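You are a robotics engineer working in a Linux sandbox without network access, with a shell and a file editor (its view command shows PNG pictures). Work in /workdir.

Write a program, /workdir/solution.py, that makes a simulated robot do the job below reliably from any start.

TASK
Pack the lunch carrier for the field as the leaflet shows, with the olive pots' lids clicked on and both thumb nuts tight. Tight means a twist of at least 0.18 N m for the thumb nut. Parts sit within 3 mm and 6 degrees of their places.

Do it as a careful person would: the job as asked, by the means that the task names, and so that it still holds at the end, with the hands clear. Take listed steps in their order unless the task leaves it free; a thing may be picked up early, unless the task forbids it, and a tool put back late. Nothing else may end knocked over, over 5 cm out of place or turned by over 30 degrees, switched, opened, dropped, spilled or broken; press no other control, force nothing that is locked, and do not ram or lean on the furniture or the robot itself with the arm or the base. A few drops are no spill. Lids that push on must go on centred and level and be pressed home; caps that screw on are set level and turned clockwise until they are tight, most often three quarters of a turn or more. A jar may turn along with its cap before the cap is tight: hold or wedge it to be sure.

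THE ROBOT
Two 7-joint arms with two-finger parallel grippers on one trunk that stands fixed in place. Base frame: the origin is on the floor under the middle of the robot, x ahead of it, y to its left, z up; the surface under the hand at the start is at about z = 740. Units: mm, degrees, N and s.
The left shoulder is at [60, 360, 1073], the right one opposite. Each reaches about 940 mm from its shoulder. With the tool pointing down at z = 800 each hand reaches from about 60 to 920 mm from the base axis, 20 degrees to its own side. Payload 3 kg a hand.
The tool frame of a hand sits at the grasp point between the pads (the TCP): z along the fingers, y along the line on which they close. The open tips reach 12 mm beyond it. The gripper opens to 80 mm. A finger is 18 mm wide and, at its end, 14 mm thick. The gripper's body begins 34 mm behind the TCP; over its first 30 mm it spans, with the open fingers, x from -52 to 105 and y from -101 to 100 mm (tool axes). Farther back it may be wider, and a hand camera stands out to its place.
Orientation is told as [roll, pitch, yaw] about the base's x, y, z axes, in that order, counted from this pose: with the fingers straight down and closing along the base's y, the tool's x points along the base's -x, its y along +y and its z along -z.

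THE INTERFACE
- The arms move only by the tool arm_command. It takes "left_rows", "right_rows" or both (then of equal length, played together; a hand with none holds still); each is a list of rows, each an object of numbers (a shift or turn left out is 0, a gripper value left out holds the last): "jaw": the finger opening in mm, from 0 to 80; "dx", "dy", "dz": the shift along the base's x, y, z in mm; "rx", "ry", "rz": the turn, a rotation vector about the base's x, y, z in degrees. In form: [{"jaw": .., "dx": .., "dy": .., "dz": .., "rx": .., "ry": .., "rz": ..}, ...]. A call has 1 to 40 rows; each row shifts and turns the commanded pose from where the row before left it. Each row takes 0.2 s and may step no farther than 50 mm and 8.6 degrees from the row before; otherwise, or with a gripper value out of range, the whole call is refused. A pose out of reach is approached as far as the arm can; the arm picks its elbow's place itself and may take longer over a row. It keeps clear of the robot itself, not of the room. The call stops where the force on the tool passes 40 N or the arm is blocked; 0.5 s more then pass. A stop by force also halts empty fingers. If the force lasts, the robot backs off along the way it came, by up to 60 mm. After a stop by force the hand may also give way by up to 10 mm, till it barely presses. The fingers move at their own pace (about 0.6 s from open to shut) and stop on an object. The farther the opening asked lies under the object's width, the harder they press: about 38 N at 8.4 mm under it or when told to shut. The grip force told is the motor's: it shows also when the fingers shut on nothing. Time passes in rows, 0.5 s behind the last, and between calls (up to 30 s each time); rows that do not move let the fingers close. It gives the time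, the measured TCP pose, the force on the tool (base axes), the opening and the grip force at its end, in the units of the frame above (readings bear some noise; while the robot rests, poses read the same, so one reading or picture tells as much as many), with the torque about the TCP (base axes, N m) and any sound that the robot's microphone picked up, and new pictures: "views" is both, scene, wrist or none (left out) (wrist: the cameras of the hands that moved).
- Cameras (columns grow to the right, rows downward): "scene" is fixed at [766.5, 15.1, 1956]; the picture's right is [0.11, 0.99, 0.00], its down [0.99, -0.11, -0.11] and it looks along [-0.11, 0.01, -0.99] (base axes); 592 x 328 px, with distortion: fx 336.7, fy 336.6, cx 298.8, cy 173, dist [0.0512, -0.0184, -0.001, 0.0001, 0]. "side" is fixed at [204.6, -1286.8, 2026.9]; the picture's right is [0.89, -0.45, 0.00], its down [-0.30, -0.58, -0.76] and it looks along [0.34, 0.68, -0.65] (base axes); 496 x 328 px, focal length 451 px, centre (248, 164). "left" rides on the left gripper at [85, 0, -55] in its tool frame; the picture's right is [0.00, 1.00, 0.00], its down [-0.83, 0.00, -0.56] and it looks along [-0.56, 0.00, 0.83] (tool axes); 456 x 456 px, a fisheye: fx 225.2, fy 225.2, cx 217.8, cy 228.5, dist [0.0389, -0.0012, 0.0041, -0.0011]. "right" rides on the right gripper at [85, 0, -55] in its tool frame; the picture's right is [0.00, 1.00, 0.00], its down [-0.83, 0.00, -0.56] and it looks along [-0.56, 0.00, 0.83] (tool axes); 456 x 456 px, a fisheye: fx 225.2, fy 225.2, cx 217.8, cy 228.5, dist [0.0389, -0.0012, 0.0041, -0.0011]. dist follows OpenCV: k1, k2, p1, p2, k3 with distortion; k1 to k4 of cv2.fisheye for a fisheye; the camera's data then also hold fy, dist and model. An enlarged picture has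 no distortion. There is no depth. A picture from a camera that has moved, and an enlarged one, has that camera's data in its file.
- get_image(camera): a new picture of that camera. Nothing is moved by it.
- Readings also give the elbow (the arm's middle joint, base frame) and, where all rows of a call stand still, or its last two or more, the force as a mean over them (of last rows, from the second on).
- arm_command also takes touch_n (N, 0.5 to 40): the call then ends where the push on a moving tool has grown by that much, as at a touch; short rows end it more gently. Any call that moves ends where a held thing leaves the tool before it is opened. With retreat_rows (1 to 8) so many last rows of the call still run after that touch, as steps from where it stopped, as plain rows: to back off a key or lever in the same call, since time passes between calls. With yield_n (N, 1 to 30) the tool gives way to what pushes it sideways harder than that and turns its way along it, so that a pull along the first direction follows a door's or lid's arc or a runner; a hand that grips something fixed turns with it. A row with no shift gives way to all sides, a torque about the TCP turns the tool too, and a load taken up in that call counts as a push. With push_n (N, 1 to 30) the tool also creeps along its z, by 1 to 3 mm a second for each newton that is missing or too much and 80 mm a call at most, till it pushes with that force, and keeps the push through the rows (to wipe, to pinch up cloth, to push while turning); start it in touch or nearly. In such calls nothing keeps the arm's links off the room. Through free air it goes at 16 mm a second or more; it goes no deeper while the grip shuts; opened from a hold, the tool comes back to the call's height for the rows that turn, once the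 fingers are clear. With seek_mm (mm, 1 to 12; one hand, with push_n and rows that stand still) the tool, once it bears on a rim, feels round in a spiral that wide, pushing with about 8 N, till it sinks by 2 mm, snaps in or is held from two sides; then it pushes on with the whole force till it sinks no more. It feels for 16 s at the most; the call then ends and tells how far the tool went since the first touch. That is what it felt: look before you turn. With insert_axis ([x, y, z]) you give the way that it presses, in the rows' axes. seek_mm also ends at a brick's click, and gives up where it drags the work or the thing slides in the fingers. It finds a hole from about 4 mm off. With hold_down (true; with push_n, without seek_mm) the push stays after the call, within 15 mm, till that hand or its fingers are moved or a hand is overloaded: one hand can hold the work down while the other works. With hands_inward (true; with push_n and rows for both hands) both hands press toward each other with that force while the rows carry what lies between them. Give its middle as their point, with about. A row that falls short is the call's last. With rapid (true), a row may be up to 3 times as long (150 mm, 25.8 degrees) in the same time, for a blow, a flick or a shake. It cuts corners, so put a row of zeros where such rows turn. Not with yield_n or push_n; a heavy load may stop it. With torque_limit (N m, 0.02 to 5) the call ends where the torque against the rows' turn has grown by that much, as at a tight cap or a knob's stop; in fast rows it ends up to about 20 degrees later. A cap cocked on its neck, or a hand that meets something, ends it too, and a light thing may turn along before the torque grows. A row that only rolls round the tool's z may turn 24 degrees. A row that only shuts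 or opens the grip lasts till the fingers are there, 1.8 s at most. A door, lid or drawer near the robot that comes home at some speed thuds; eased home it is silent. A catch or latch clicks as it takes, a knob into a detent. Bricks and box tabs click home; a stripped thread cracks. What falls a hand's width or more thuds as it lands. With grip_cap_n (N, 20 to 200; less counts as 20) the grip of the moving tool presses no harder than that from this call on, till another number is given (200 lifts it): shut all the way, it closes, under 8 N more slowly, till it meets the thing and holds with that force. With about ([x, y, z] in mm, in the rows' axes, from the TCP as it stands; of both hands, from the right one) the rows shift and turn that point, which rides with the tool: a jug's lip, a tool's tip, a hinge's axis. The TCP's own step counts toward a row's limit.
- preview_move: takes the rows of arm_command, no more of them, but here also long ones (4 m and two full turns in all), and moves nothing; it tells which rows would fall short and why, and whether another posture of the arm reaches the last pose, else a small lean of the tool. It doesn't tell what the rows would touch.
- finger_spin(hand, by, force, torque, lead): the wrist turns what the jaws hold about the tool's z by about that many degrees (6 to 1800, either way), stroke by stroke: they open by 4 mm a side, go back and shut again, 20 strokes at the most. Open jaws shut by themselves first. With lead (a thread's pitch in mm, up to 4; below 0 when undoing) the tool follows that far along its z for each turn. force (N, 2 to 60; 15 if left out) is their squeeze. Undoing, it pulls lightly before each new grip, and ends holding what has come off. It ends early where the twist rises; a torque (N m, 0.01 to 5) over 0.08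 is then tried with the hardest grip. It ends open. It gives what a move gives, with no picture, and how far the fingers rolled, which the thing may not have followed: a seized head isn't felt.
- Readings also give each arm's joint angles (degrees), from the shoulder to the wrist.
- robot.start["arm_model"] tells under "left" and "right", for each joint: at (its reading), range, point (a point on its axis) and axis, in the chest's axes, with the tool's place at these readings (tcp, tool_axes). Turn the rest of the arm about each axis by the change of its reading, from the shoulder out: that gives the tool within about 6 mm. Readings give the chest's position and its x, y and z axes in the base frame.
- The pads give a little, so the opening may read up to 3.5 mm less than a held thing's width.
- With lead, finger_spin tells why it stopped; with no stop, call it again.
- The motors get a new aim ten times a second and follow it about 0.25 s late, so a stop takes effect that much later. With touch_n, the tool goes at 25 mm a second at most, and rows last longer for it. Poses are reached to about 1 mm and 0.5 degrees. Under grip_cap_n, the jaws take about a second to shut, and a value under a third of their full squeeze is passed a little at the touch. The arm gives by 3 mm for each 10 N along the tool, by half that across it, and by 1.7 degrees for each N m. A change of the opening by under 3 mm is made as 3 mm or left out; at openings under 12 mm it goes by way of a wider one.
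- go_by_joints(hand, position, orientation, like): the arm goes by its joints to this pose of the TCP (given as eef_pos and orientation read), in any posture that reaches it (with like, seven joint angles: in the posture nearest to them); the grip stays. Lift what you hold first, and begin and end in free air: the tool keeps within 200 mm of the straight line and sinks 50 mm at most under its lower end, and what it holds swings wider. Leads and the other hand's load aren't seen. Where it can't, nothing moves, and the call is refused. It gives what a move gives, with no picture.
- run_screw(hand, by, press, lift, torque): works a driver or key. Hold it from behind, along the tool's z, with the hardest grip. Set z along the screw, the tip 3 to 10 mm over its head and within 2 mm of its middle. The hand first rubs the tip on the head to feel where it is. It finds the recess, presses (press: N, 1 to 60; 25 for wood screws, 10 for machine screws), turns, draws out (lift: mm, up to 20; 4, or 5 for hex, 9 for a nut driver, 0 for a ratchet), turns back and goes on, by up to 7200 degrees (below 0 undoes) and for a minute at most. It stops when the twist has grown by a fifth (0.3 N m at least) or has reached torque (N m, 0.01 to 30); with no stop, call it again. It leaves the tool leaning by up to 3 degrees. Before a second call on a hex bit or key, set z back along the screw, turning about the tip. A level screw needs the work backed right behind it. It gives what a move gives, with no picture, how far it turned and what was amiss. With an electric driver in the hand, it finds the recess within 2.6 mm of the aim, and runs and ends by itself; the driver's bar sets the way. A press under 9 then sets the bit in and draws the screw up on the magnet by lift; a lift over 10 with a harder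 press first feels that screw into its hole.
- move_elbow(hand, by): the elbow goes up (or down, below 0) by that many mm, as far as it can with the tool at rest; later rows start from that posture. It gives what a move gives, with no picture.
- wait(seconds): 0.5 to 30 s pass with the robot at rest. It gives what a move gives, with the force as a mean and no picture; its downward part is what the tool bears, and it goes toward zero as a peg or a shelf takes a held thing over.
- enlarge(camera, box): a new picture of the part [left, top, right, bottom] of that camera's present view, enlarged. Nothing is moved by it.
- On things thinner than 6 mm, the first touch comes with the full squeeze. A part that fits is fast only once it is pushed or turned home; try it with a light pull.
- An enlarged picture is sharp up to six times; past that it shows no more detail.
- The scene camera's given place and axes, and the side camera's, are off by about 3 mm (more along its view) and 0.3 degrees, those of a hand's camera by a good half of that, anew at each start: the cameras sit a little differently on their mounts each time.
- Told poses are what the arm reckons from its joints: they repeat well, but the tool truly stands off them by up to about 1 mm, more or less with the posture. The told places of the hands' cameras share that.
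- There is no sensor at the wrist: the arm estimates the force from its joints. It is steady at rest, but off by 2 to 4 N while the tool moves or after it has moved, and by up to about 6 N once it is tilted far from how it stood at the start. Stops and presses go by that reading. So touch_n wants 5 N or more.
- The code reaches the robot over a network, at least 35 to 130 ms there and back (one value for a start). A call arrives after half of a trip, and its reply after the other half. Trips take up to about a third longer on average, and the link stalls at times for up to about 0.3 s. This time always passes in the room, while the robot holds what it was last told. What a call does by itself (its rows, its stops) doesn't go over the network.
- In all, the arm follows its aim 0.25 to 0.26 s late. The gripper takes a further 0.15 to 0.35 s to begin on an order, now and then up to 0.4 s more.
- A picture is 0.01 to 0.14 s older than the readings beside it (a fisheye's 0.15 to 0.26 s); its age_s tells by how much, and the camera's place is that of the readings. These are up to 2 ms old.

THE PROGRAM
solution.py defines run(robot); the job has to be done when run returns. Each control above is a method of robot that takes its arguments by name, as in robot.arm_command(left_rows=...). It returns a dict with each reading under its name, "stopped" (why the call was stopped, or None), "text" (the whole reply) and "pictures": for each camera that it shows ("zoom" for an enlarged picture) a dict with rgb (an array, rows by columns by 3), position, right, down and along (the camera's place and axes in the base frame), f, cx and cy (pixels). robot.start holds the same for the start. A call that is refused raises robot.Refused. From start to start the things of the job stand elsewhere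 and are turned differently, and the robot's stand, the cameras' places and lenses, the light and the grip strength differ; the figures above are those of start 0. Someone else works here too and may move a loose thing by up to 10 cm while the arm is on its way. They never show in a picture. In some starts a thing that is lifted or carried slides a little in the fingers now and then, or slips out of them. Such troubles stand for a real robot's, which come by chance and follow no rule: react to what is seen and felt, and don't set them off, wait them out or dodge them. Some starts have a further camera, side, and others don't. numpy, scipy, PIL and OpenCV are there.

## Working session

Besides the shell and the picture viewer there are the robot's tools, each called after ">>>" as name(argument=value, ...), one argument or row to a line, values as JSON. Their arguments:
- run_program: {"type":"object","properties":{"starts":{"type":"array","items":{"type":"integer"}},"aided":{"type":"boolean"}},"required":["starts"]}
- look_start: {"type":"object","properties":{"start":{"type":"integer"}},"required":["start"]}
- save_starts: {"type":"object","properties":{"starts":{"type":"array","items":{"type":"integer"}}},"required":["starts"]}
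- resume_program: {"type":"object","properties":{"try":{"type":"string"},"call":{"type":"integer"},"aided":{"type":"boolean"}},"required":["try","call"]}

Start 0 reads:
clock: 0.0
left_eef_pos: [458.6, 242.8, 1041.8]
left_orientation: [0.0, 0.0, 0.0]
left_wrist_force: [0.0, 0.0, 0.0]
left_ft_torque: [0.0, 0.0, 0.0]
left_finger_gap: 80.1
left_finger_force: 0.0
left_joint angles: [7.6, -21.2, 8.5, 145.3, 3.7, 55.7, 13.5]
left_elbow: [20.9, 353.1, 1397.1]
right_eef_pos: [595.1, -257.1, 1037.7]
right_orientation: [0.1, -0.1, 0.0]
right_wrist_force: [0.0, 0.0, 0.0]
right_ft_torque: [0.0, 0.0, 0.0]
right_finger_gap: 80.1
right_finger_force: 0.0
right_joint angles: [6.1, 1.4, 4.8, 121.9, -0.1, 56.6, 10.9]
right_elbow: [149.0, -344.2, 1387.0]
chest position: [-0.1, 0.1, 1072.9]
chest axes: [[1.0, 0.0, 0.0], [0.0, 1.0, 0.0], [0.0, 0.0, 1.0]]
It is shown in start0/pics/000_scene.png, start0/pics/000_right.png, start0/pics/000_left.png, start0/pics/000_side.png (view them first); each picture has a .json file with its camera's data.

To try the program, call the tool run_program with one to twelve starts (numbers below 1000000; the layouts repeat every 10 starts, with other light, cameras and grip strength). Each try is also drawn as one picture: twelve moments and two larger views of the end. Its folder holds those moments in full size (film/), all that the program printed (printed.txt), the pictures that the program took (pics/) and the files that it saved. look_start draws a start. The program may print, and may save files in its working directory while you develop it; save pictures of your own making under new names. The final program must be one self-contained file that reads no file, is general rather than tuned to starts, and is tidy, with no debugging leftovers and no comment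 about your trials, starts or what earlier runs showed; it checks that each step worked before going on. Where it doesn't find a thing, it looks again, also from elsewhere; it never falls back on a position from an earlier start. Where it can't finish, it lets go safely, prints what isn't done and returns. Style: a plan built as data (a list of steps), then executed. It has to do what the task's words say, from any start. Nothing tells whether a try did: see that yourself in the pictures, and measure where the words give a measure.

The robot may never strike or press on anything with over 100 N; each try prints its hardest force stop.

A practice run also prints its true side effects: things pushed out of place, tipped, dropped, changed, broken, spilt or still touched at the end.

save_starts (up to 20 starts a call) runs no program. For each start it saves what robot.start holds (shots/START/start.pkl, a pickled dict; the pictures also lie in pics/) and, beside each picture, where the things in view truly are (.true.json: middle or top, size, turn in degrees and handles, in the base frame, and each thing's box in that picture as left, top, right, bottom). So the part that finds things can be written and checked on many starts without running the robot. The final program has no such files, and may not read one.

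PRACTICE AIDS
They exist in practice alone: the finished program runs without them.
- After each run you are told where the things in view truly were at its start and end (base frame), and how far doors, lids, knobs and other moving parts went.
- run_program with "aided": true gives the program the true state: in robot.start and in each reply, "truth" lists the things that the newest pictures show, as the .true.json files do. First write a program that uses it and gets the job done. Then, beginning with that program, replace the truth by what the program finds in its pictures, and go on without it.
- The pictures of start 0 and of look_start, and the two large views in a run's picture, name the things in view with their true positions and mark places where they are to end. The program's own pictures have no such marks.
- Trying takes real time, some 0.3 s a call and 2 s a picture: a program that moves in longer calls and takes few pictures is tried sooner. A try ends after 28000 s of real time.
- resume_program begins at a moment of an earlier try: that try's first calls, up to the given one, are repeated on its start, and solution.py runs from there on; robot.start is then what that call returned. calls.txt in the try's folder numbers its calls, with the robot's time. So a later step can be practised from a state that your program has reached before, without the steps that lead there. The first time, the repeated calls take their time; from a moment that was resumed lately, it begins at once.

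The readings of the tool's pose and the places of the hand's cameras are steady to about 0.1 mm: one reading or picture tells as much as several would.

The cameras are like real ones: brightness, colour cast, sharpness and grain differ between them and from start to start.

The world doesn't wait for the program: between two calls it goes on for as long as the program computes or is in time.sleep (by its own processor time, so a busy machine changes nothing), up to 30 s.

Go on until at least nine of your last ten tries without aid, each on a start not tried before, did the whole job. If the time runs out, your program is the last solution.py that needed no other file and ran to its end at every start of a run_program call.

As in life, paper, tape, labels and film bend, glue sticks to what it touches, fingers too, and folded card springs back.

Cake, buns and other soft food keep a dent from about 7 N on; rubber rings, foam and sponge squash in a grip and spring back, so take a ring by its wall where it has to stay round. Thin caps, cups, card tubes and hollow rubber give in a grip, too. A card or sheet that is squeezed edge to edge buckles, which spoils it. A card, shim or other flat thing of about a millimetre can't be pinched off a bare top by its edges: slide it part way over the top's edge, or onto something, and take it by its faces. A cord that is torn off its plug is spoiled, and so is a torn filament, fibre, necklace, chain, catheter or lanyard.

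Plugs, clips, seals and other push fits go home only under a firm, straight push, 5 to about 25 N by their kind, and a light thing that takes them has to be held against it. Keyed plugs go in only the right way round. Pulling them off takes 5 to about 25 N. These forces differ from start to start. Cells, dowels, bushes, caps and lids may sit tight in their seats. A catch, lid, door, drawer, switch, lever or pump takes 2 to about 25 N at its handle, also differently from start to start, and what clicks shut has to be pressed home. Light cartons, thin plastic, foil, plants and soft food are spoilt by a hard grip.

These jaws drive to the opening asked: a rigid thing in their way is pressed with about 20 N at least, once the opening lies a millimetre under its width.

```bash
cd /workdir; ls -laR . | head -50; cat start0/pics/*.json | head -200
```

```text
.:
total 16
drwxr-xr-x  4 agent agent 4096 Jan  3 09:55 .
drwxr-xr-x 22 root  root  4096 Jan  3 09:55 ..
drwxr-xr-x  2 agent agent 4096 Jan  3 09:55 pics
drwxr-xr-x  3 agent agent 4096 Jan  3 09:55 start0

./pics:
total 8
drwxr-xr-x 2 agent agent 4096 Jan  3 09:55 .
drwxr-xr-x 4 agent agent 4096 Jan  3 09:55 ..

./start0:
total 12
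drwxr-xr-x 3 agent agent 4096 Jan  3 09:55 .
drwxr-xr-x 4 agent agent 4096 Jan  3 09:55 ..
drwxr-xr-x 2 agent agent 4096 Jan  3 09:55 pics

./start0/pics:
total 1096
drwxr-xr-x 2 agent agent   4096 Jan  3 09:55 .
drwxr-xr-x 3 agent agent   4096 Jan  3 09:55 ..
-rw-r--r-- 1 agent agent    271 Jan  1  1970 000_left.json
-rw-r--r-- 1 agent agent 279998 Jan  1  1970 000_left.png
-rw-r--r-- 1 agent agent    271 Jan  1  1970 000_right.json
-rw-r--r-- 1 agent agent 273022 Jan  1  1970 000_right.png
-rw-r--r-- 1 agent agent    272 Jan  1  1970 000_scene.json
-rw-r--r-- 1 agent agent 275491 Jan  1  1970 000_scene.png
-rw-r--r-- 1 agent agent    197 Jan  1  1970 000_side.json
-rw-r--r-- 1 agent agent 261781 Jan  1  1970 000_side.png
{"position": [374.0, 242.3, 1098.1], "right": [0.001, 1.0, -0.0001], "down": [0.8263, -0.0007, 0.5632], "along": [0.5632, -0.0006, -0.8263], "f": 225.2, "cx": 217.8, "cy": 228.5, "fy": 225.2, "dist": [0.0389, -0.0012, 0.0041, -0.0011], "model": "fisheye", "age_s": 0.238}{"position": [510.4, -258.3, 1092.4], "right": [0.0009, 1.0, 0.0008], "down": [0.8256, -0.0013, 0.5643], "along": [0.5643, 0.0002, -0.8256], "f": 225.2, "cx": 217.8, "cy": 228.5, "fy": 225.2, "dist": [0.0389, -0.0012, 0.0041, -0.0011], "model": "fisheye", "age_s": 0.235}{"position": [766.5, 15.1, 1956.0], "right": [0.1142, 0.9935, 0.0], "down": [0.9878, -0.1136, -0.1065], "along": [-0.1058, 0.0122, -0.9943], "f": 336.7, "cx": 298.8, "cy": 173.0, "fy": 336.6, "dist": [0.0512, -0.0184, -0.001, 0.0001, 0], "model": "radial", "age_s": 0.095}{"position": [204.6, -1286.8, 2026.9], "right": [0.8918, -0.4524, 0.0], "down": [-0.2955, -0.5824, -0.7573], "along": [0.3426, 0.6754, -0.6531], "f": 450.6, "cx": 248.0, "cy": 164.0, "age_s": 0.12}
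```

View /workdir/start0/pics/000_scene.png

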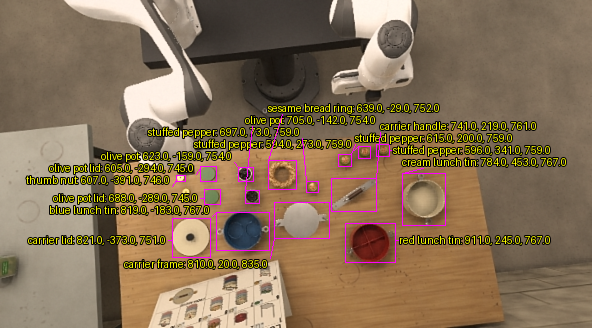

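View /workdir/start0/pics/000_right.png

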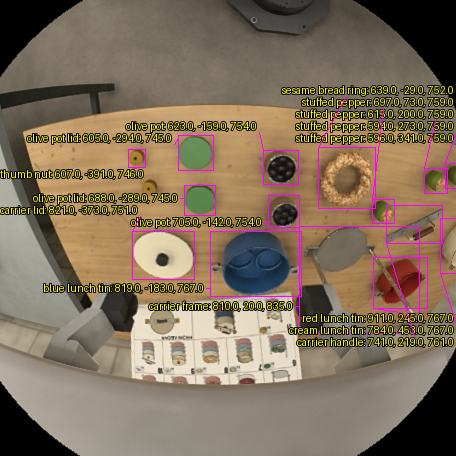

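View /workdir/start0/pics/000_left.png

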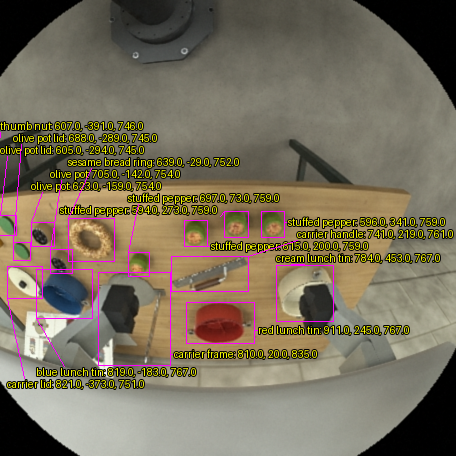

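View /workdir/start0/pics/000_side.png

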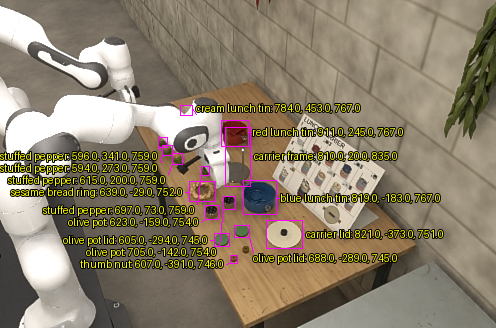

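>>> save_starts(
  starts=[0,1,2,3,4,5,6,7,8,9,10,11,12,13,14,15,16,17,18,19],
)

```text
shots/0: start.pkl, pics/000_scene.true.json, pics/000_right.true.json, pics/000_left.true.json, pics/000_side.true.json
shots/1: start.pkl, pics/000_scene.true.json, pics/000_right.true.json, pics/000_left.true.json, pics/000_side.true.json
shots/2: start.pkl, pics/000_scene.true.json, pics/000_right.true.json, pics/000_left.true.json, pics/000_side.true.json
shots/3: start.pkl, pics/000_scene.true.json, pics/000_right.true.json, pics/000_left.true.json, pics/000_side.true.json
shots/4: start.pkl, pics/000_scene.true.json, pics/000_right.true.json, pics/000_left.true.json, pics/000_side.true.json
shots/5: start.pkl, pics/000_scene.true.json, pics/000_right.true.json, pics/000_left.true.json, pics/000_side.true.json
shots/6: start.pkl, pics/000_scene.true.json, pics/000_right.true.json, pics/000_left.true.json, pics/000_side.true.json
shots/7: start.pkl, pics/000_scene.true.json, pics/000_right.true.json, pics/000_left.true.json, pics/000_side.true.json
shots/8: start.pkl, pics/000_scene.true.json, pics/000_right.true.json, pics/000_left.true.json, pics/000_side.true.json
shots/9: start.pkl, pics/000_scene.true.json, pics/000_right.true.json, pics/000_left.true.json, pics/000_side.true.json
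shots/10: start.pkl, pics/000_scene.true.json, pics/000_right.true.json, pics/000_left.true.json, pics/000_side.true.json
shots/11: start.pkl, pics/000_scene.true.json, pics/000_right.true.json, pics/000_left.true.json, pics/000_side.true.json
shots/12: start.pkl, pics/000_scene.true.json, pics/000_right.true.json, pics/000_left.true.json, pics/000_side.true.json
shots/13: start.pkl, pics/000_scene.true.json, pics/000_right.true.json, pics/000_left.true.json, pics/000_side.true.json
shots/14: start.pkl, pics/000_scene.true.json, pics/000_right.true.json, pics/000_left.true.json, pics/000_side.true.json
shots/15: start.pkl, pics/000_scene.true.json, pics/000_right.true.json, pics/000_left.true.json, pics/000_side.true.json
shots/16: start.pkl, pics/000_scene.true.json, pics/000_right.true.json, pics/000_left.true.json, pics/000_side.true.json
shots/17: start.pkl, pics/000_scene.true.json, pics/000_right.true.json, pics/000_left.true.json, pics/000_side.true.json
shots/18: start.pkl, pics/000_scene.true.json, pics/000_right.true.json, pics/000_left.true.json, pics/000_side.true.json
shots/19: start.pkl, pics/000_scene.true.json, pics/000_right.true.json, pics/000_left.true.json, pics/000_side.true.json
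```

```bash
cd /workdir; ls -R shots | head -40; nproc; free -g; python3 -c "import cv2, scipy, numpy; print(cv2.__version__, scipy.__version__, numpy.__version__)"; python3 --version; pip list 2>/dev/null
```

```text
shots:
0
1
10
11
12
13
14
15
16
17
18
19
2
3
4
5
6
7
8
9

shots/0:
pics
start.pkl

shots/0/pics:
000_left.json
000_left.png
000_left.true.json
000_right.json
000_right.png
000_right.true.json
000_scene.json
000_scene.png
000_scene.true.json
000_side.json
000_side.png
000_side.true.json

2
               total        used        free      shared  buff/cache   available
Mem:               3           0           3           0           0           3
Swap:              0           0           0
4.12.0 1.16.1 2.3.5
Python 3.13.15
```

```bash
cd /workdir; python3 -c "
import json
for t in json.load(open('shots/0/pics/000_scene.true.json')) if isinstance(json.load(open('shots/0/pics/000_scene.true.json')),list) else json.load(open('shots/0/pics/000_scene.true.json')).items(): print(t)
"; python3 -c "
import pickle
d=pickle.load(open('shots/0/start.pkl','rb'))
for k,v in d.items():
    if k!='pictures': print(k, ':', v)
for k,v in d['pictures'].items(): print(k, {a:(b if a!='rgb' else b.shape) for a,b in v.items()})
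"
```

```text
('time_s', 0.0)
('things', [{'name': 'carrier frame', 'centre': [810.0, 20.0, 835.0], 'size': [182.0, 128.0, 190.0], 'yaw': -90.0, 'tilt': 0, 'foot_top_z': [740.0, 930.0], 'box': [274, 202, 329, 238]}, {'name': 'red lunch tin', 'centre': [911.0, 245.0, 767.0], 'size': [181.0, 133.0, 54.0], 'yaw': -75.0, 'tilt': 0, 'foot_top_z': [740.0, 794.0], 'box': [345, 223, 395, 262]}, {'name': 'stuffed pepper', 'centre': [596.0, 341.0, 759.0], 'size': [41.0, 41.0, 38.0], 'yaw': -81.0, 'tilt': 0, 'foot_top_z': [740.0, 778.0], 'box': [376, 144, 389, 156]}, {'name': 'stuffed pepper', 'centre': [594.0, 273.0, 759.0], 'size': [41.0, 41.0, 38.0], 'yaw': -66.0, 'tilt': 0, 'foot_top_z': [740.0, 778.0], 'box': [358, 146, 370, 158]}, {'name': 'stuffed pepper', 'centre': [615.0, 200.0, 759.0], 'size': [41.0, 41.0, 38.0], 'yaw': -50.0, 'tilt': 0, 'foot_top_z': [740.0, 778.0], 'box': [338, 154, 351, 166]}, {'name': 'stuffed pepper', 'centre': [697.0, 73.0, 759.0], 'size': [41.0, 41.0, 38.0], 'yaw': -11.0, 'tilt': 0, 'foot_top_z': [740.0, 778.0], 'box': [306, 181, 318, 192]}, {'name': 'blue lunch tin', 'centre': [819.0, -183.0, 767.0], 'size': [181.0, 133.0, 54.0], 'yaw': -94.0, 'tilt': 0, 'foot_top_z': [740.0, 794.0], 'box': [216, 212, 269, 250]}, {'name': 'olive pot', 'centre': [623.0, -159.0, 754.0], 'size': [48.0, 48.0, 28.0], 'yaw': -91.0, 'tilt': 0, 'foot_top_z': [740.0, 768.0], 'box': [238, 167, 253, 181]}, {'name': 'olive pot', 'centre': [705.0, -142.0, 754.0], 'size': [48.0, 48.0, 28.0], 'yaw': -98.0, 'tilt': 0, 'foot_top_z': [740.0, 768.0], 'box': [245, 190, 259, 203]}, {'name': 'cream lunch tin', 'centre': [784.0, 453.0, 767.0], 'size': [181.0, 133.0, 54.0], 'yaw': 1.0, 'tilt': 0, 'foot_top_z': [740.0, 794.0], 'box': [402, 173, 445, 225]}, {'name': 'sesame bread ring', 'centre':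 [639.0, -29.0, 752.0], 'size': [106.0, 106.0, 24.0], 'yaw': -78.0, 'tilt': 0, 'foot_top_z': [740.0, 764.0], 'box': [268, 160, 296, 189]}, {'name': 'carrier lid', 'centre': [821.0, -373.0, 751.0], 'size': [132.0, 132.0, 22.0], 'yaw': -99.0, 'tilt': 0, 'foot_top_z': [740.0, 762.0], 'box': [172, 218, 210, 257]}, {'name': 'carrier handle', 'centre': [741.0, 219.0, 761.0], 'size': [182.0, 24.0, 42.0], 'yaw': -64.0, 'tilt': 0, 'foot_top_z': [740.0, 781.0], 'box': [331, 178, 376, 211]}, {'name': 'olive pot lid', 'centre': [605.0, -294.0, 745.0], 'size': [56.0, 56.0, 10.0], 'yaw': -93.0, 'tilt': 0, 'foot_top_z': [740.0, 750.0], 'box': [200, 166, 216, 181]}, {'name': 'olive pot lid', 'centre': [688.0, -289.0, 745.0], 'size': [56.0, 56.0, 10.0], 'yaw': -112.0, 'tilt': 0, 'foot_top_z': [740.0, 750.0], 'box': [204, 189, 220, 204]}, {'name': 'thumb nut', 'centre': [607.0, -391.0, 746.0], 'size': [27.0, 27.0, 13.0], 'yaw': -78.0, 'tilt': 0, 'foot_top_z': [740.0, 753.0], 'box': [176, 175, 185, 181]}])
stopped : None
text : clock: 0.0
left_eef_pos: [458.6, 242.8, 1041.8]
left_orientation: [0.0, 0.0, 0.0]
left_wrist_force: [0.0, 0.0, 0.0]
left_ft_torque: [0.0, 0.0, 0.0]
left_finger_gap: 80.1
left_finger_force: 0.0
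left_joint angles: [7.6, -21.2, 8.5, 145.3, 3.7, 55.7, 13.5]
left_elbow: [20.9, 353.1, 1397.1]
right_eef_pos: [595.1, -257.1, 1037.7]
right_orientation: [0.1, -0.1, 0.0]
right_wrist_force: [0.0, 0.0, 0.0]
right_ft_torque: [0.0, 0.0, 0.0]
right_finger_gap: 80.1
right_finger_force: 0.0
right_joint angles: [6.1, 1.4, 4.8, 121.9, -0.1, 56.6, 10.9]
right_elbow: [149.0, -344.2, 1387.0]
chest position: [-0.1, 0.1, 1072.9]
chest axes: [[1.0, 0.0, 0.0], [0.0, 1.0, 0.0], [0.0, 0.0, 1.0]]
clock : 0.0
left_eef_pos : [458.6, 242.8, 1041.8]
left_orientation : [0.0, 0.0, 0.0]
left_wrist_force : [0.0, 0.0, 0.0]
left_ft_torque : [0.0, 0.0, 0.0]
left_finger_gap : 80.1
left_finger_force : 0.0
left_joint angles : [7.6, -21.2, 8.5, 145.3, 3.7, 55.7, 13.5]
left_elbow : [20.9, 353.1, 1397.1]
right_eef_pos : [595.1, -257.1, 1037.7]
right_orientation : [0.1, -0.1, 0.0]
right_wrist_force : [0.0, 0.0, 0.0]
right_ft_torque : [0.0, 0.0, 0.0]
right_finger_gap : 80.1
right_finger_force : 0.0
right_joint angles : [6.1, 1.4, 4.8, 121.9, -0.1, 56.6, 10.9]
right_elbow : [149.0, -344.2, 1387.0]
chest position : [-0.1, 0.1, 1072.9]
chest axes : [[1.0, 0.0, 0.0], [0.0, 1.0, 0.0], [0.0, 0.0, 1.0]]
arm_model : {'left': {'at': [7.62, -21.16, 8.52, 145.28, 3.7, 55.73, 13.5], 'range': [[-164.0, 164.0], [-99.0, 99.0], [-164.0, 164.0], [6.0, 174.0], [-164.0, 164.0], [-33.0, 179.0], [-209.0, 119.0]], 'point': [[60.0, 360.0, 0.0], [60.0, 360.0, 0.0], [-53.1, 375.1, 294.7], [20.7, 352.9, 324.1], [373.1, 262.9, 175.9], [373.1, 262.9, 175.9], [458.7, 242.4, 68.9]], 'axis': [[0.0, 0.0, -1.0], [0.1326, 0.9912, 0.0], [0.3578, -0.0479, -0.9326], [0.2681, 0.9619, 0.0535], [-0.8036, 0.1927, 0.5631], [0.2333, 0.9724, 0.0002], [0.0, -0.0002, 1.0]], 'slides': [False, False, False, False, False, False, False], 'tcp': [458.7, 242.4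, -31.1], 'tool_axes': [[-1.0, -0.0002, 0.0], [-0.0002, 1.0, 0.0002], [0.0, 0.0002, -1.0]]}, 'right': {'at': [6.13, 1.44, 4.77, 121.9, -0.09, 56.59, 10.94], 'range': [[-164.0, 164.0], [-99.0, 99.0], [-164.0, 164.0], [6.0, 174.0], [-164.0, 164.0], [-33.0, 179.0], [-209.0, 119.0]], 'point': [[60.0, -360.0, 0.0], [60.0, -360.0, 0.0], [67.9, -359.2, 315.9], [148.9, -343.6, 313.8], [508.4, -274.1, 171.7], [508.4, -274.1, 171.7], [594.9, -257.2, 64.8]], 'axis': [[0.0, 0.0, 1.0], [-0.1067, 0.9943, 0.0], [0.025, 0.0027, 0.9997], [-0.189, 0.982, 0.0021], [0.8201, 0.159, -0.5496], [-0.1899, 0.9818, 0.0007], [0.0011, 0.0009, -1.0]], 'slides': [False, False, False, False, False, False, False], 'tcp': [595.0, -257.1, -35.2], 'tool_axes': [[-1.0, -0.0002, -0.0011], [-0.0002, 1.0, 0.0009], [0.0011, 0.0009, -1.0]]}}
scene {'position': array([ 766.5,   15.1, 1956. ]), 'right': array([0.1142, 0.9935, 0.    ]), 'down': array([ 0.9878, -0.1136, -0.1065]), 'along': array([-0.1058,  0.0122, -0.9943]), 'f': 336.7, 'cx': 298.8, 'cy': 173.0, 'fy': 336.6, 'dist': array([ 0.0512, -0.0184, -0.001 ,  0.0001,  0.    ]), 'model': 'radial', 'age_s': 0.095, 'rgb': (328, 592, 3)}
right {'position': array([ 510.4, -258.3, 1092.4]), 'right': array([9.e-04, 1.e+00, 8.e-04]), 'down': array([ 0.8256, -0.0013,  0.5643]), 'along': array([ 5.643e-01,  2.000e-04, -8.256e-01]), 'f': 225.2, 'cx': 217.8, 'cy': 228.5, 'fy': 225.2, 'dist': array([ 0.0389, -0.0012,  0.0041, -0.0011]), 'model': 'fisheye', 'age_s': 0.235, 'rgb': (456, 456, 3)}
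left {'position': array([ 374. ,  242.3, 1098.1]), 'right': array([ 1.e-03,  1.e+00, -1.e-04]), 'down': array([ 8.263e-01, -7.000e-04,  5.632e-01]), 'along': array([ 5.632e-01, -6.000e-04, -8.263e-01]), 'f': 225.2, 'cx': 217.8, 'cy': 228.5, 'fy': 225.2, 'dist': array([ 0.0389, -0.0012,  0.0041, -0.0011]), 'model': 'fisheye', 'age_s': 0.238, 'rgb': (456, 456, 3)}
side {'position': array([  204.6, -1286.8,  2026.9]), 'right': array([ 0.8918, -0.4524,  0.    ]), 'down': array([-0.2955, -0.5824, -0.7573]), 'along': array([ 0.3426,  0.6754, -0.6531]), 'f': 450.6, 'cx': 248.0, 'cy': 164.0, 'age_s': 0.12, 'rgb': (328, 496, 3)}
```

```bash
cd /workdir; mkdir -p tmp; python3 -c "
import cv2, numpy as np
ims=[cv2.imread(f'shots/{i}/pics/000_scene.png') for i in range(10)]
print([i.shape for i in ims])
rows=[np.hstack(ims[i:i+2]) for i in range(0,10,2)]
cv2.imwrite('tmp/scenes.png',np.vstack(rows))
"
```

```text
[(328, 592, 3), (328, 592, 3), (328, 592, 3), (328, 592, 3), (328, 592, 3), (328, 592, 3), (328, 592, 3), (328, 592, 3), (328, 592, 3), (328, 592, 3)]
```

View /workdir/tmp/scenes.png

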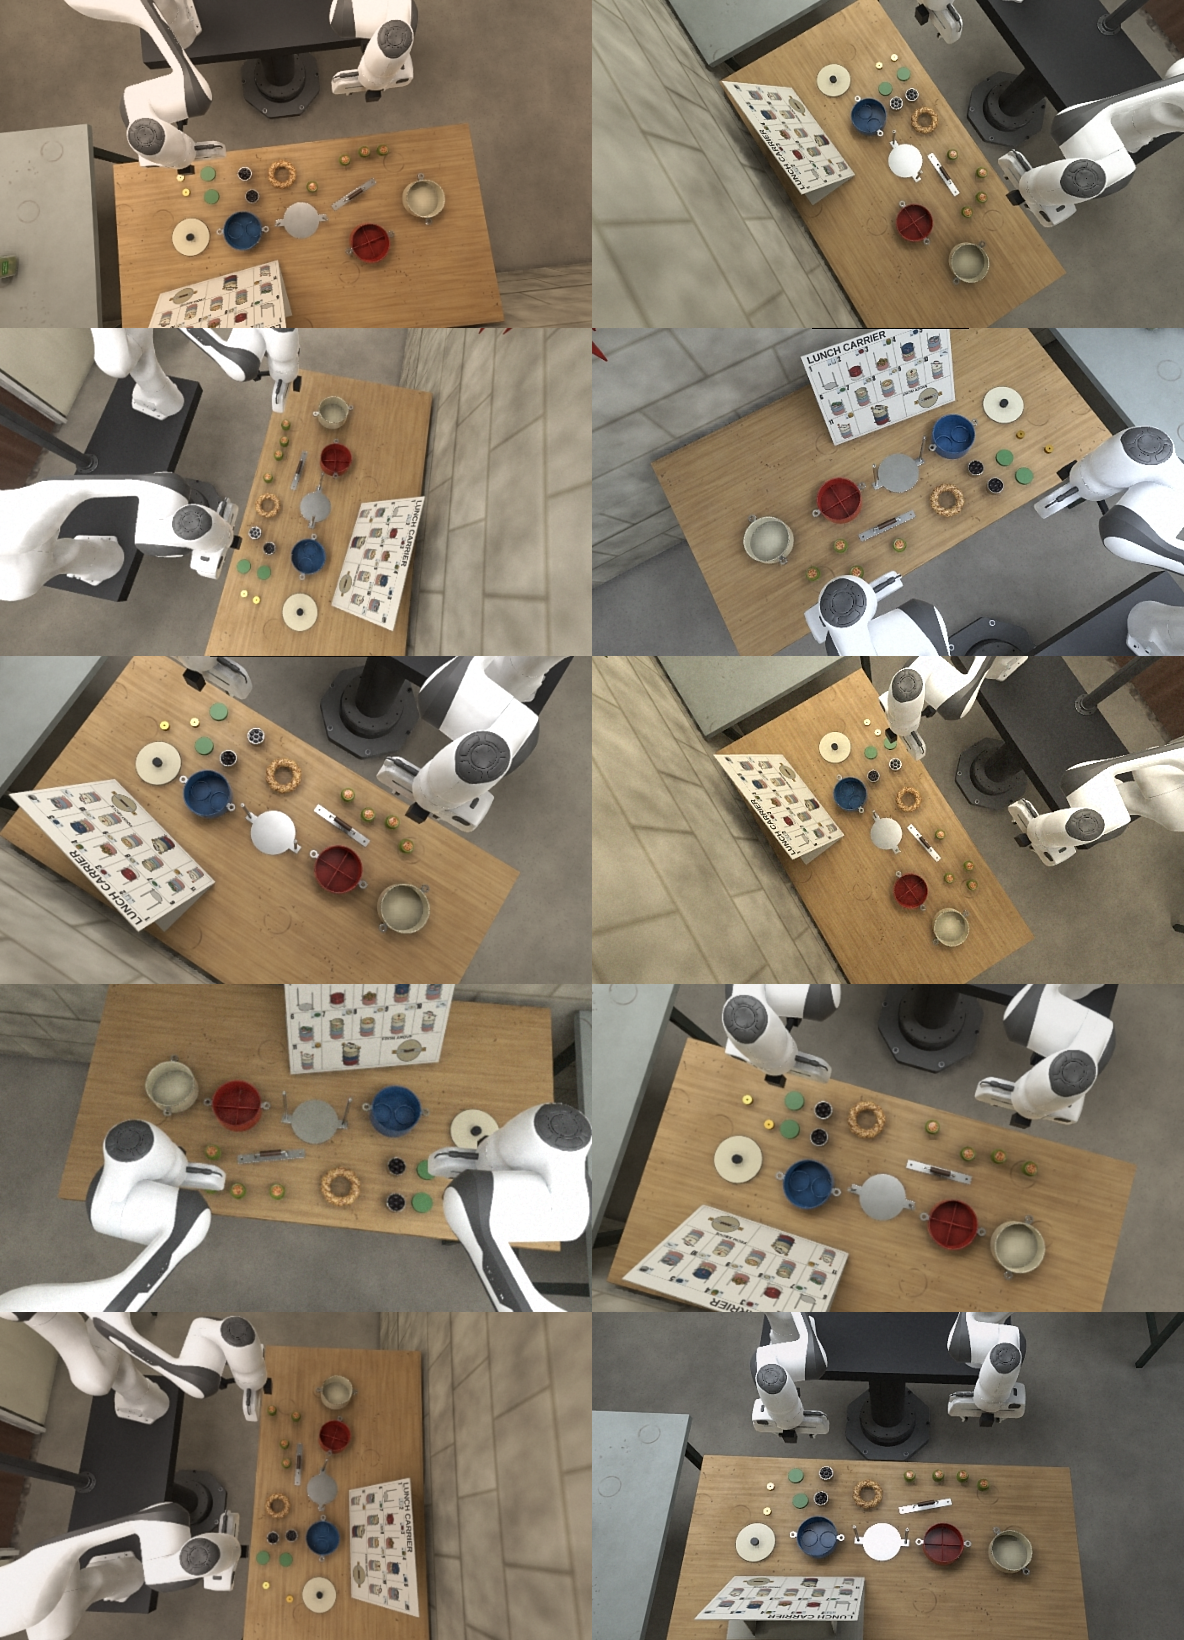

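```bash
cd /workdir; python3 -c "
import json,pickle
from collections import defaultdict
D=defaultdict(list)
for s in range(20):
    seen={}
    for cam in ['scene','left','right','side']:
        try: T=json.load(open(f'shots/{s}/pics/000_{cam}.true.json'))['things']
        except Exception as e: continue
        for t in T:
            seen[(t['name'],tuple(t['centre']))]=t
    for k,t in seen.items(): D[t['name']].append((s,t['centre'],t['yaw'],t['size'],{a:b for a,b in t.items() if a not in ('name','centre','yaw','size','tilt','box','foot_top_z')}))
    d=pickle.load(open(f'shots/{s}/start.pkl','rb'))
    print(s,d['left_eef_pos'],d['left_orientation'],d['right_eef_pos'],d['right_orientation'],d['chest position'],list(d['pictures']), d['pictures']['left']['f'], d['pictures']['left']['rgb'].shape)
for n,v in D.items():
    print(n)
    for x in v:
        if x[0]<12: print('   ',x)
"
```

```text
0 [458.6, 242.8, 1041.8] [0.0, 0.0, 0.0] [595.1, -257.1, 1037.7] [0.1, -0.1, 0.0] [-0.1, 0.1, 1072.9] ['scene', 'right', 'left', 'side'] 225.2 (456, 456, 3)
1 [624.3, 288.9, 1070.7] [0.0, 0.1, 0.0] [555.3, -234.3, 1076.8] [0.0, 0.1, 0.0] [-0.1, 0.0, 1073.1] ['scene', 'right', 'left', 'side'] 225.2 (456, 456, 3)
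2 [629.6, 303.5, 1047.9] [0.0, 0.0, 0.0] [579.3, -225.5, 1068.1] [0.0, 0.0, 0.0] [-0.1, 0.0, 1072.9] ['scene', 'right', 'left', 'side'] 225.2 (456, 456, 3)
3 [514.4, 301.6, 1037.7] [0.0, 0.0, 0.0] [483.0, -219.9, 1056.2] [0.0, 0.0, 0.0] [-0.1, 0.0, 1073.0] ['scene', 'right', 'left', 'side'] 225.2 (456, 456, 3)
4 [629.0, 276.9, 1094.1] [0.0, 0.0, 0.0] [624.3, -234.9, 1061.6] [0.0, 0.0, 0.0] [-0.0, 0.1, 1073.1] ['scene', 'right', 'left', 'side'] 225.2 (456, 456, 3)
5 [457.2, 263.3, 1026.8] [0.0, 0.0, 0.0] [612.0, -195.4, 1027.2] [0.0, 0.0, 0.0] [-0.0, -0.0, 1073.0] ['scene', 'right', 'left', 'side'] 225.2 (456, 456, 3)
6 [557.3, 283.3, 1007.5] [0.0, 0.0, 0.1] [608.7, -289.1, 1093.4] [0.0, 0.0, 0.0] [-0.1, 0.1, 1072.9] ['scene', 'right', 'left', 'side'] 225.2 (456, 456, 3)
7 [533.8, 249.3, 1003.2] [0.0, -0.1, 0.0] [589.6, -252.9, 999.5] [0.0, 0.0, 0.1] [0.1, 0.0, 1072.9] ['scene', 'right', 'left', 'side'] 225.2 (456, 456, 3)
8 [571.1, 244.9, 1086.5] [0.0, 0.0, 0.0] [537.1, -224.1, 1079.4] [0.0, 0.0, 0.0] [0.1, -0.2, 1073.0] ['scene', 'right', 'left', 'side'] 225.2 (456, 456, 3)
9 [537.7, 297.2, 1089.9] [0.0, 0.0, 0.1] [590.1, -230.4, 1057.4] [0.0, 0.1, 0.0] [0.1, 0.1, 1073.2] ['scene', 'right', 'left', 'side'] 225.2 (456, 456, 3)
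10 [491.7, 234.2, 1009.4] [0.0, 0.1, 0.0] [613.5, -182.2, 1098.2] [0.0, 0.1, 0.0] [0.2, -0.0, 1073.1] ['scene', 'right', 'left', 'side'] 225.2 (456, 456, 3)
11 [498.0, 292.0, 1060.0] [0.0, 0.0, 0.0] [635.6, -209.5, 1098.8] [0.0, 0.1, 0.0] [0.1, -0.2, 1073.0] ['scene', 'right', 'left', 'side'] 225.2 (456, 456, 3)
12 [497.9, 235.2, 1025.3] [0.0, -0.1, 0.0] [605.9, -176.8, 996.7] [0.0, -0.1, 0.0] [0.1, -0.2, 1072.9] ['scene', 'right', 'left', 'side'] 225.2 (456, 456, 3)
13 [500.3, 274.3, 1041.2] [0.0, 0.1, 0.0] [590.6, -211.0, 1064.0] [0.0, 0.0, 0.1] [0.0, -0.1, 1073.1] ['scene', 'right', 'left', 'side'] 225.2 (456, 456, 3)
14 [479.8, 247.5, 994.9] [0.0, 0.0, 0.1] [629.0, -213.4, 1062.4] [0.0, 0.0, 0.0] [0.1, -0.0, 1073.1] ['scene', 'right', 'left', 'side'] 225.2 (456, 456, 3)
15 [523.5, 313.9, 1065.8] [-0.1, -0.1, -0.1] [529.5, -244.8, 1015.1] [0.0, 0.0, 0.0] [-0.0, 0.0, 1073.0] ['scene', 'right', 'left', 'side'] 225.2 (456, 456, 3)
16 [490.2, 219.9, 1014.5] [-0.1, 0.0, 0.0] [654.7, -208.8, 999.3] [-0.1, -0.1, 0.0] [0.1, 0.1, 1073.1] ['scene', 'right', 'left', 'side'] 225.2 (456, 456, 3)
17 [616.9, 243.8, 1064.2] [0.0, 0.0, -0.1] [625.2, -175.4, 1032.3] [0.0, 0.0, 0.0] [0.1, -0.0, 1073.0] ['scene', 'right', 'left', 'side'] 225.2 (456, 456, 3)
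18 [497.7, 205.2, 1076.6] [0.0, 0.0, 0.0] [583.2, -169.1, 1018.5] [0.0, 0.0, 0.0] [0.1, -0.1, 1073.1] ['scene', 'right', 'left', 'side'] 225.2 (456, 456, 3)
19 [508.1, 235.8, 1002.8] [0.0, 0.0, 0.1] [659.7, -192.7, 1072.3] [0.0, 0.1, 0.0] [-0.1, -0.0, 1072.9] ['scene', 'right', 'left', 'side'] 225.2 (456, 456, 3)
carrier frame
    (0, [810.0, 20.0, 835.0], -90.0, [182.0, 128.0, 190.0], {})
    (1, [792.0, 19.0, 835.0], -90.0, [182.0, 128.0, 190.0], {})
    (2, [810.0, 20.0, 835.0], -90.0, [182.0, 128.0, 190.0], {})
    (3, [810.0, 20.0, 835.0], -90.0, [182.0, 128.0, 190.0], {})
    (4, [811.0, 20.0, 835.0], -92.0, [182.0, 128.0, 190.0], {})
    (5, [810.0, 20.0, 835.0], -90.0, [182.0, 128.0, 190.0], {})
    (6, [810.0, 20.0, 835.0], -90.0, [182.0, 128.0, 190.0], {})
    (7, [810.0, 20.0, 835.0], -90.0, [182.0, 128.0, 190.0], {})
    (8, [810.0, 20.0, 835.0], -90.0, [182.0, 128.0, 190.0], {})
    (9, [824.0, 20.0, 835.0], -91.0, [182.0, 128.0, 190.0], {})
    (10, [810.0, 20.0, 835.0], -90.0, [182.0, 128.0, 190.0], {})
    (11, [792.0, 19.0, 835.0], -90.0, [182.0, 128.0, 190.0], {})
red lunch tin
    (0, [911.0, 245.0, 767.0], -75.0, [181.0, 133.0, 54.0], {})
    (1, [891.0, 228.0, 767.0], -90.0, [181.0, 133.0, 54.0], {})
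    (2, [852.0, 233.0, 767.0], -81.0, [181.0, 133.0, 54.0], {})
    (3, [816.0, 222.0, 767.0], -88.0, [181.0, 133.0, 54.0], {})
    (4, [803.0, 230.0, 767.0], -89.0, [181.0, 133.0, 54.0], {})
    (5, [846.0, 258.0, 767.0], -85.0, [181.0, 133.0, 54.0], {})
    (6, [823.0, 232.0, 767.0], -88.0, [181.0, 133.0, 54.0], {})
    (7, [826.0, 219.0, 767.0], -89.0, [181.0, 133.0, 54.0], {})
    (8, [850.0, 239.0, 767.0], -105.0, [181.0, 133.0, 54.0], {})
    (9, [830.0, 220.0, 767.0], -90.0, [181.0, 133.0, 54.0], {})
    (10, [911.0, 245.0, 767.0], -75.0, [181.0, 133.0, 54.0], {})
    (11, [891.0, 228.0, 767.0], -90.0, [181.0, 133.0, 54.0], {})
stuffed pepper
    (0, [596.0, 341.0, 759.0], -81.0, [41.0, 41.0, 38.0], {})
    (0, [594.0, 273.0, 759.0], -66.0, [41.0, 41.0, 38.0], {})
    (0, [615.0, 200.0, 759.0], -50.0, [41.0, 41.0, 38.0], {})
    (0, [697.0, 73.0, 759.0], -11.0, [41.0, 41.0, 38.0], {})
    (1, [709.0, 301.0, 759.0], -55.0, [41.0, 41.0, 38.0], {})
    (1, [635.0, 285.0, 759.0], -104.0, [41.0, 41.0, 38.0], {})
    (1, [582.0, 211.0, 759.0], -40.0, [41.0, 41.0, 38.0], {})
    (1, [634.0, 97.0, 759.0], -32.0, [41.0, 41.0, 38.0], {})
    (2, [609.0, 353.0, 759.0], -105.0, [41.0, 41.0, 38.0], {})
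    (2, [620.0, 273.0, 759.0], -85.0, [41.0, 41.0, 38.0], {})
    (2, [611.0, 205.0, 759.0], -53.0, [41.0, 41.0, 38.0], {})
    (2, [591.0, 97.0, 759.0], -62.0, [41.0, 41.0, 38.0], {})
    (3, [666.0, 391.0, 759.0], -69.0, [41.0, 41.0, 38.0], {})
    (3, [604.0, 282.0, 759.0], -31.0, [41.0, 41.0, 38.0], {})
    (3, [696.0, 285.0, 759.0], -55.0, [41.0, 41.0, 38.0], {})
    (3, [610.0, 135.0, 759.0], -61.0, [41.0, 41.0, 38.0], {})
    (4, [644.0, 360.0, 759.0], -63.0, [41.0, 41.0, 38.0], {})
    (4, [606.0, 291.0, 759.0], -78.0, [41.0, 41.0, 38.0], {})
    (4, [624.0, 222.0, 759.0], -23.0, [41.0, 41.0, 38.0], {})
    (4, [606.0, 144.0, 759.0], -30.0, [41.0, 41.0, 38.0], {})
    (5, [630.0, 368.0, 759.0], -96.0, [41.0, 41.0, 38.0], {})
    (5, [600.0, 299.0, 759.0], -102.0, [41.0, 41.0, 38.0], {})
    (5, [692.0, 299.0, 759.0], -72.0, [41.0, 41.0, 38.0], {})
    (5, [630.0, 137.0, 759.0], -48.0, [41.0, 41.0, 38.0], {})
    (6, [689.0, 281.0, 759.0], -82.0, [41.0, 41.0, 38.0], {})
    (6, [598.0, 270.0, 759.0], -71.0, [41.0, 41.0, 38.0], {})
    (6, [592.0, 199.0, 759.0], -43.0, [41.0, 41.0, 38.0], {})
    (6, [601.0, 98.0, 759.0], -9.0, [41.0, 41.0, 38.0], {})
    (7, [625.0, 384.0, 759.0], -108.0, [41.0, 41.0, 38.0], {})
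    (7, [616.0, 295.0, 759.0], -65.0, [41.0, 41.0, 38.0], {})
    (7, [632.0, 211.0, 759.0], -38.0, [41.0, 41.0, 38.0], {})
    (7, [588.0, 98.0, 759.0], -7.0, [41.0, 41.0, 38.0], {})
    (8, [581.0, 349.0, 759.0], -68.0, [41.0, 41.0, 38.0], {})
    (8, [685.0, 327.0, 759.0], -92.0, [41.0, 41.0, 38.0], {})
    (8, [642.0, 201.0, 759.0], -18.0, [41.0, 41.0, 38.0], {})
    (8, [656.0, 118.0, 759.0], -3.0, [41.0, 41.0, 38.0], {})
    (9, [616.0, 360.0, 759.0], -78.0, [41.0, 41.0, 38.0], {})
    (9, [586.0, 289.0, 759.0], -58.0, [41.0, 41.0, 38.0], {})
    (9, [587.0, 206.0, 759.0], -29.0, [41.0, 41.0, 38.0], {})
    (9, [592.0, 106.0, 759.0], -55.0, [41.0, 41.0, 38.0], {})
    (10, [596.0, 341.0, 759.0], -81.0, [41.0, 41.0, 38.0], {})
    (10, [594.0, 273.0, 759.0], -66.0, [41.0, 41.0, 38.0], {})
    (10, [615.0, 200.0, 759.0], -50.0, [41.0, 41.0, 38.0], {})
    (10, [697.0, 73.0, 759.0], -11.0, [41.0, 41.0, 38.0], {})
    (11, [709.0, 301.0, 759.0], -55.0, [41.0, 41.0, 38.0], {})
    (11, [635.0, 285.0, 759.0], -104.0, [41.0, 41.0, 38.0], {})
    (11, [582.0, 211.0, 759.0], -40.0, [41.0, 41.0, 38.0], {})
    (11, [634.0, 97.0, 759.0], -32.0, [41.0, 41.0, 38.0], {})
blue lunch tin
    (0, [819.0, -183.0, 767.0], -94.0, [181.0, 133.0, 54.0], {})
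    (1, [819.0, -190.0, 767.0], -90.0, [181.0, 133.0, 54.0], {})
    (2, [821.0, -187.0, 767.0], -95.0, [181.0, 133.0, 54.0], {})
    (3, [819.0, -182.0, 767.0], -88.0, [181.0, 133.0, 54.0], {})
    (4, [819.0, -191.0, 767.0], -88.0, [181.0, 133.0, 54.0], {})
    (5, [848.0, -185.0, 767.0], -88.0, [181.0, 133.0, 54.0], {})
    (6, [851.0, -192.0, 767.0], -89.0, [181.0, 133.0, 54.0], {})
    (7, [830.0, -180.0, 767.0], -90.0, [181.0, 133.0, 54.0], {})
    (8, [815.0, -180.0, 767.0], -90.0, [181.0, 133.0, 54.0], {})
    (9, [823.0, -191.0, 767.0], -92.0, [181.0, 133.0, 54.0], {})
    (10, [819.0, -183.0, 767.0], -94.0, [181.0, 133.0, 54.0], {})
    (11, [819.0, -190.0, 767.0], -90.0, [181.0, 133.0, 54.0], {})
olive pot
    (0, [623.0, -159.0, 754.0], -91.0, [48.0, 48.0, 28.0], {})
    (0, [705.0, -142.0, 754.0], -98.0, [48.0, 48.0, 28.0], {})
    (1, [635.0, -177.0, 754.0], -87.0, [48.0, 48.0, 28.0], {})
    (1, [704.0, -181.0, 754.0], -94.0, [48.0, 48.0, 28.0], {})
    (2, [598.0, -140.0, 754.0], -92.0, [48.0, 48.0, 28.0], {})
    (2, [667.0, -187.0, 754.0], -102.0, [48.0, 48.0, 28.0], {})
    (3, [620.0, -208.0, 754.0], -96.0, [48.0, 48.0, 28.0], {})
    (3, [697.0, -189.0, 754.0], -96.0, [48.0, 48.0, 28.0], {})
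    (4, [601.0, -173.0, 754.0], -62.0, [48.0, 48.0, 28.0], {})
    (4, [700.0, -204.0, 754.0], -83.0, [48.0, 48.0, 28.0], {})
    (5, [631.0, -198.0, 754.0], -91.0, [48.0, 48.0, 28.0], {})
    (5, [732.0, -204.0, 754.0], -107.0, [48.0, 48.0, 28.0], {})
    (6, [604.0, -209.0, 754.0], -86.0, [48.0, 48.0, 28.0], {})
    (6, [700.0, -206.0, 754.0], -87.0, [48.0, 48.0, 28.0], {})
    (7, [626.0, -202.0, 754.0], -94.0, [48.0, 48.0, 28.0], {})
    (7, [700.0, -191.0, 754.0], -84.0, [48.0, 48.0, 28.0], {})
    (8, [620.0, -189.0, 754.0], -116.0, [48.0, 48.0, 28.0], {})
    (8, [693.0, -177.0, 754.0], -92.0, [48.0, 48.0, 28.0], {})
    (9, [594.0, -184.0, 754.0], -66.0, [48.0, 48.0, 28.0], {})
    (9, [687.0, -193.0, 754.0], -96.0, [48.0, 48.0, 28.0], {})
    (10, [623.0, -159.0, 754.0], -91.0, [48.0, 48.0, 28.0], {})
    (10, [705.0, -142.0, 754.0], -98.0, [48.0, 48.0, 28.0], {})
    (11, [635.0, -177.0, 754.0], -87.0, [48.0, 48.0, 28.0], {})
    (11, [704.0, -181.0, 754.0], -94.0, [48.0, 48.0, 28.0], {})
cream lunch tin
    (0, [784.0, 453.0, 767.0], 1.0, [181.0, 133.0, 54.0], {})
    (1, [806.0, 446.0, 767.0], 20.0, [181.0, 133.0, 54.0], {})
    (2, [800.0, 452.0, 767.0], 24.0, [181.0, 133.0, 54.0], {})
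    (3, [815.0, 455.0, 767.0], 8.0, [181.0, 133.0, 54.0], {})
    (4, [797.0, 435.0, 767.0], -16.0, [181.0, 133.0, 54.0], {})
    (5, [789.0, 454.0, 767.0], 10.0, [181.0, 133.0, 54.0], {})
    (6, [859.0, 417.0, 767.0], 3.0, [181.0, 133.0, 54.0], {})
    (7, [836.0, 402.0, 767.0], -6.0, [181.0, 133.0, 54.0], {})
    (8, [854.0, 439.0, 767.0], -1.0, [181.0, 133.0, 54.0], {})
    (9, [847.0, 437.0, 767.0], 34.0, [181.0, 133.0, 54.0], {})
    (10, [784.0, 453.0, 767.0], 1.0, [181.0, 133.0, 54.0], {})
    (11, [806.0, 446.0, 767.0], 20.0, [181.0, 133.0, 54.0], {})
sesame bread ring
    (0, [639.0, -29.0, 752.0], -78.0, [106.0, 106.0, 24.0], {})
    (1, [646.0, -71.0, 752.0], -86.0, [106.0, 106.0, 24.0], {})
    (2, [618.0, -17.0, 752.0], -77.0, [106.0, 106.0, 24.0], {})
    (3, [658.0, -61.0, 752.0], -60.0, [106.0, 106.0, 24.0], {})
    (4, [654.0, -45.0, 752.0], -117.0, [106.0, 106.0, 24.0], {})
    (5, [660.0, -50.0, 752.0], -105.0, [106.0, 106.0, 24.0], {})
    (6, [634.0, -65.0, 752.0], -72.0, [106.0, 106.0, 24.0], {})
    (7, [617.0, -82.0, 752.0], -108.0, [106.0, 106.0, 24.0], {})
    (8, [630.0, -59.0, 752.0], -105.0, [106.0, 106.0, 24.0], {})
    (9, [661.0, -37.0, 752.0], -75.0, [106.0, 106.0, 24.0], {})
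    (10, [639.0, -29.0, 752.0], -78.0, [106.0, 106.0, 24.0], {})
    (11, [646.0, -71.0, 752.0], -86.0, [106.0, 106.0, 24.0], {})
carrier lid
    (0, [821.0, -373.0, 751.0], -99.0, [132.0, 132.0, 22.0], {})
    (1, [854.0, -396.0, 751.0], -79.0, [132.0, 132.0, 22.0], {})
    (2, [832.0, -388.0, 751.0], -102.0, [132.0, 132.0, 22.0], {})
    (3, [838.0, -392.0, 751.0], -87.0, [132.0, 132.0, 22.0], {})
    (4, [819.0, -373.0, 751.0], -88.0, [132.0, 132.0, 22.0], {})
    (5, [802.0, -393.0, 751.0], -89.0, [132.0, 132.0, 22.0], {})
    (6, [824.0, -415.0, 751.0], -99.0, [132.0, 132.0, 22.0], {})
    (7, [819.0, -391.0, 751.0], -98.0, [132.0, 132.0, 22.0], {})
    (8, [812.0, -395.0, 751.0], -92.0, [132.0, 132.0, 22.0], {})
    (9, [842.0, -400.0, 751.0], -83.0, [132.0, 132.0, 22.0], {})
    (10, [821.0, -373.0, 751.0], -99.0, [132.0, 132.0, 22.0], {})
    (11, [854.0, -396.0, 751.0], -79.0, [132.0, 132.0, 22.0], {})
carrier handle
    (0, [741.0, 219.0, 761.0], -64.0, [182.0, 24.0, 42.0], {})
    (1, [700.0, 140.0, 761.0], -90.0, [182.0, 24.0, 42.0], {})
    (2, [710.0, 165.0, 761.0], -95.0, [182.0, 24.0, 42.0], {})
    (3, [683.0, 135.0, 761.0], -95.0, [182.0, 24.0, 42.0], {})
    (4, [687.0, 176.0, 761.0], -93.0, [182.0, 24.0, 42.0], {})
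    (5, [700.0, 131.0, 761.0], -81.0, [182.0, 24.0, 42.0], {})
    (6, [699.0, 127.0, 761.0], -78.0, [182.0, 24.0, 42.0], {})
    (7, [700.0, 151.0, 761.0], -89.0, [182.0, 24.0, 42.0], {})
    (8, [707.0, 122.0, 761.0], -91.0, [182.0, 24.0, 42.0], {})
    (9, [694.0, 163.0, 761.0], -77.0, [182.0, 24.0, 42.0], {})
    (10, [741.0, 219.0, 761.0], -64.0, [182.0, 24.0, 42.0], {})
    (11, [700.0, 140.0, 761.0], -90.0, [182.0, 24.0, 42.0], {})
olive pot lid
    (0, [605.0, -294.0, 745.0], -93.0, [56.0, 56.0, 10.0], {})
    (0, [688.0, -289.0, 745.0], -112.0, [56.0, 56.0, 10.0], {})
    (1, [611.0, -271.0, 745.0], -55.0, [56.0, 56.0, 10.0], {})
    (1, [703.0, -259.0, 745.0], -94.0, [56.0, 56.0, 10.0], {})
    (2, [585.0, -273.0, 745.0], -94.0, [56.0, 56.0, 10.0], {})
    (2, [667.0, -280.0, 745.0], -76.0, [56.0, 56.0, 10.0], {})
    (3, [603.0, -310.0, 745.0], -98.0, [56.0, 56.0, 10.0], {})
    (3, [684.0, -292.0, 745.0], -83.0, [56.0, 56.0, 10.0], {})
    (4, [592.0, -314.0, 745.0], -94.0, [56.0, 56.0, 10.0], {})
    (4, [703.0, -291.0, 745.0], -93.0, [56.0, 56.0, 10.0], {})
    (5, [599.0, -290.0, 745.0], -99.0, [56.0, 56.0, 10.0], {})
    (5, [688.0, -298.0, 745.0], -89.0, [56.0, 56.0, 10.0], {})
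    (6, [615.0, -280.0, 745.0], -90.0, [56.0, 56.0, 10.0], {})
    (6, [704.0, -290.0, 745.0], -83.0, [56.0, 56.0, 10.0], {})
    (7, [620.0, -291.0, 745.0], -92.0, [56.0, 56.0, 10.0], {})
    (7, [700.0, -280.0, 745.0], -90.0, [56.0, 56.0, 10.0], {})
    (8, [584.0, -268.0, 745.0], -89.0, [56.0, 56.0, 10.0], {})
    (8, [675.0, -272.0, 745.0], -81.0, [56.0, 56.0, 10.0], {})
    (9, [600.0, -293.0, 745.0], -57.0, [56.0, 56.0, 10.0], {})
    (9, [692.0, -267.0, 745.0], -93.0, [56.0, 56.0, 10.0], {})
    (10, [605.0, -294.0, 745.0], -93.0, [56.0, 56.0, 10.0], {})
    (10, [688.0, -289.0, 745.0], -112.0, [56.0, 56.0, 10.0], {})
    (11, [611.0, -271.0, 745.0], -55.0, [56.0, 56.0, 10.0], {})
    (11, [703.0, -259.0, 745.0], -94.0, [56.0, 56.0, 10.0], {})
thumb nut
    (0, [607.0, -391.0, 746.0], -78.0, [27.0, 27.0, 13.0], {})
    (1, [607.0, -344.0, 746.0], -110.0, [27.0, 27.0, 13.0], {})
    (2, [614.0, -369.0, 746.0], -107.0, [27.0, 27.0, 13.0], {})
    (3, [637.0, -426.0, 746.0], -122.0, [27.0, 27.0, 13.0], {})
    (4, [715.0, -421.0, 746.0], -88.0, [27.0, 27.0, 13.0], {})
    (5, [635.0, -412.0, 746.0], -109.0, [27.0, 27.0, 13.0], {})
    (6, [696.0, -414.0, 746.0], -97.0, [27.0, 27.0, 13.0], {})
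    (7, [654.0, -414.0, 746.0], -87.0, [27.0, 27.0, 13.0], {})
    (8, [604.0, -370.0, 746.0], -114.0, [27.0, 27.0, 13.0], {})
    (9, [645.0, -375.0, 746.0], -105.0, [27.0, 27.0, 13.0], {})
    (10, [607.0, -391.0, 746.0], -78.0, [27.0, 27.0, 13.0], {})
    (11, [607.0, -344.0, 746.0], -110.0, [27.0, 27.0, 13.0], {})
```

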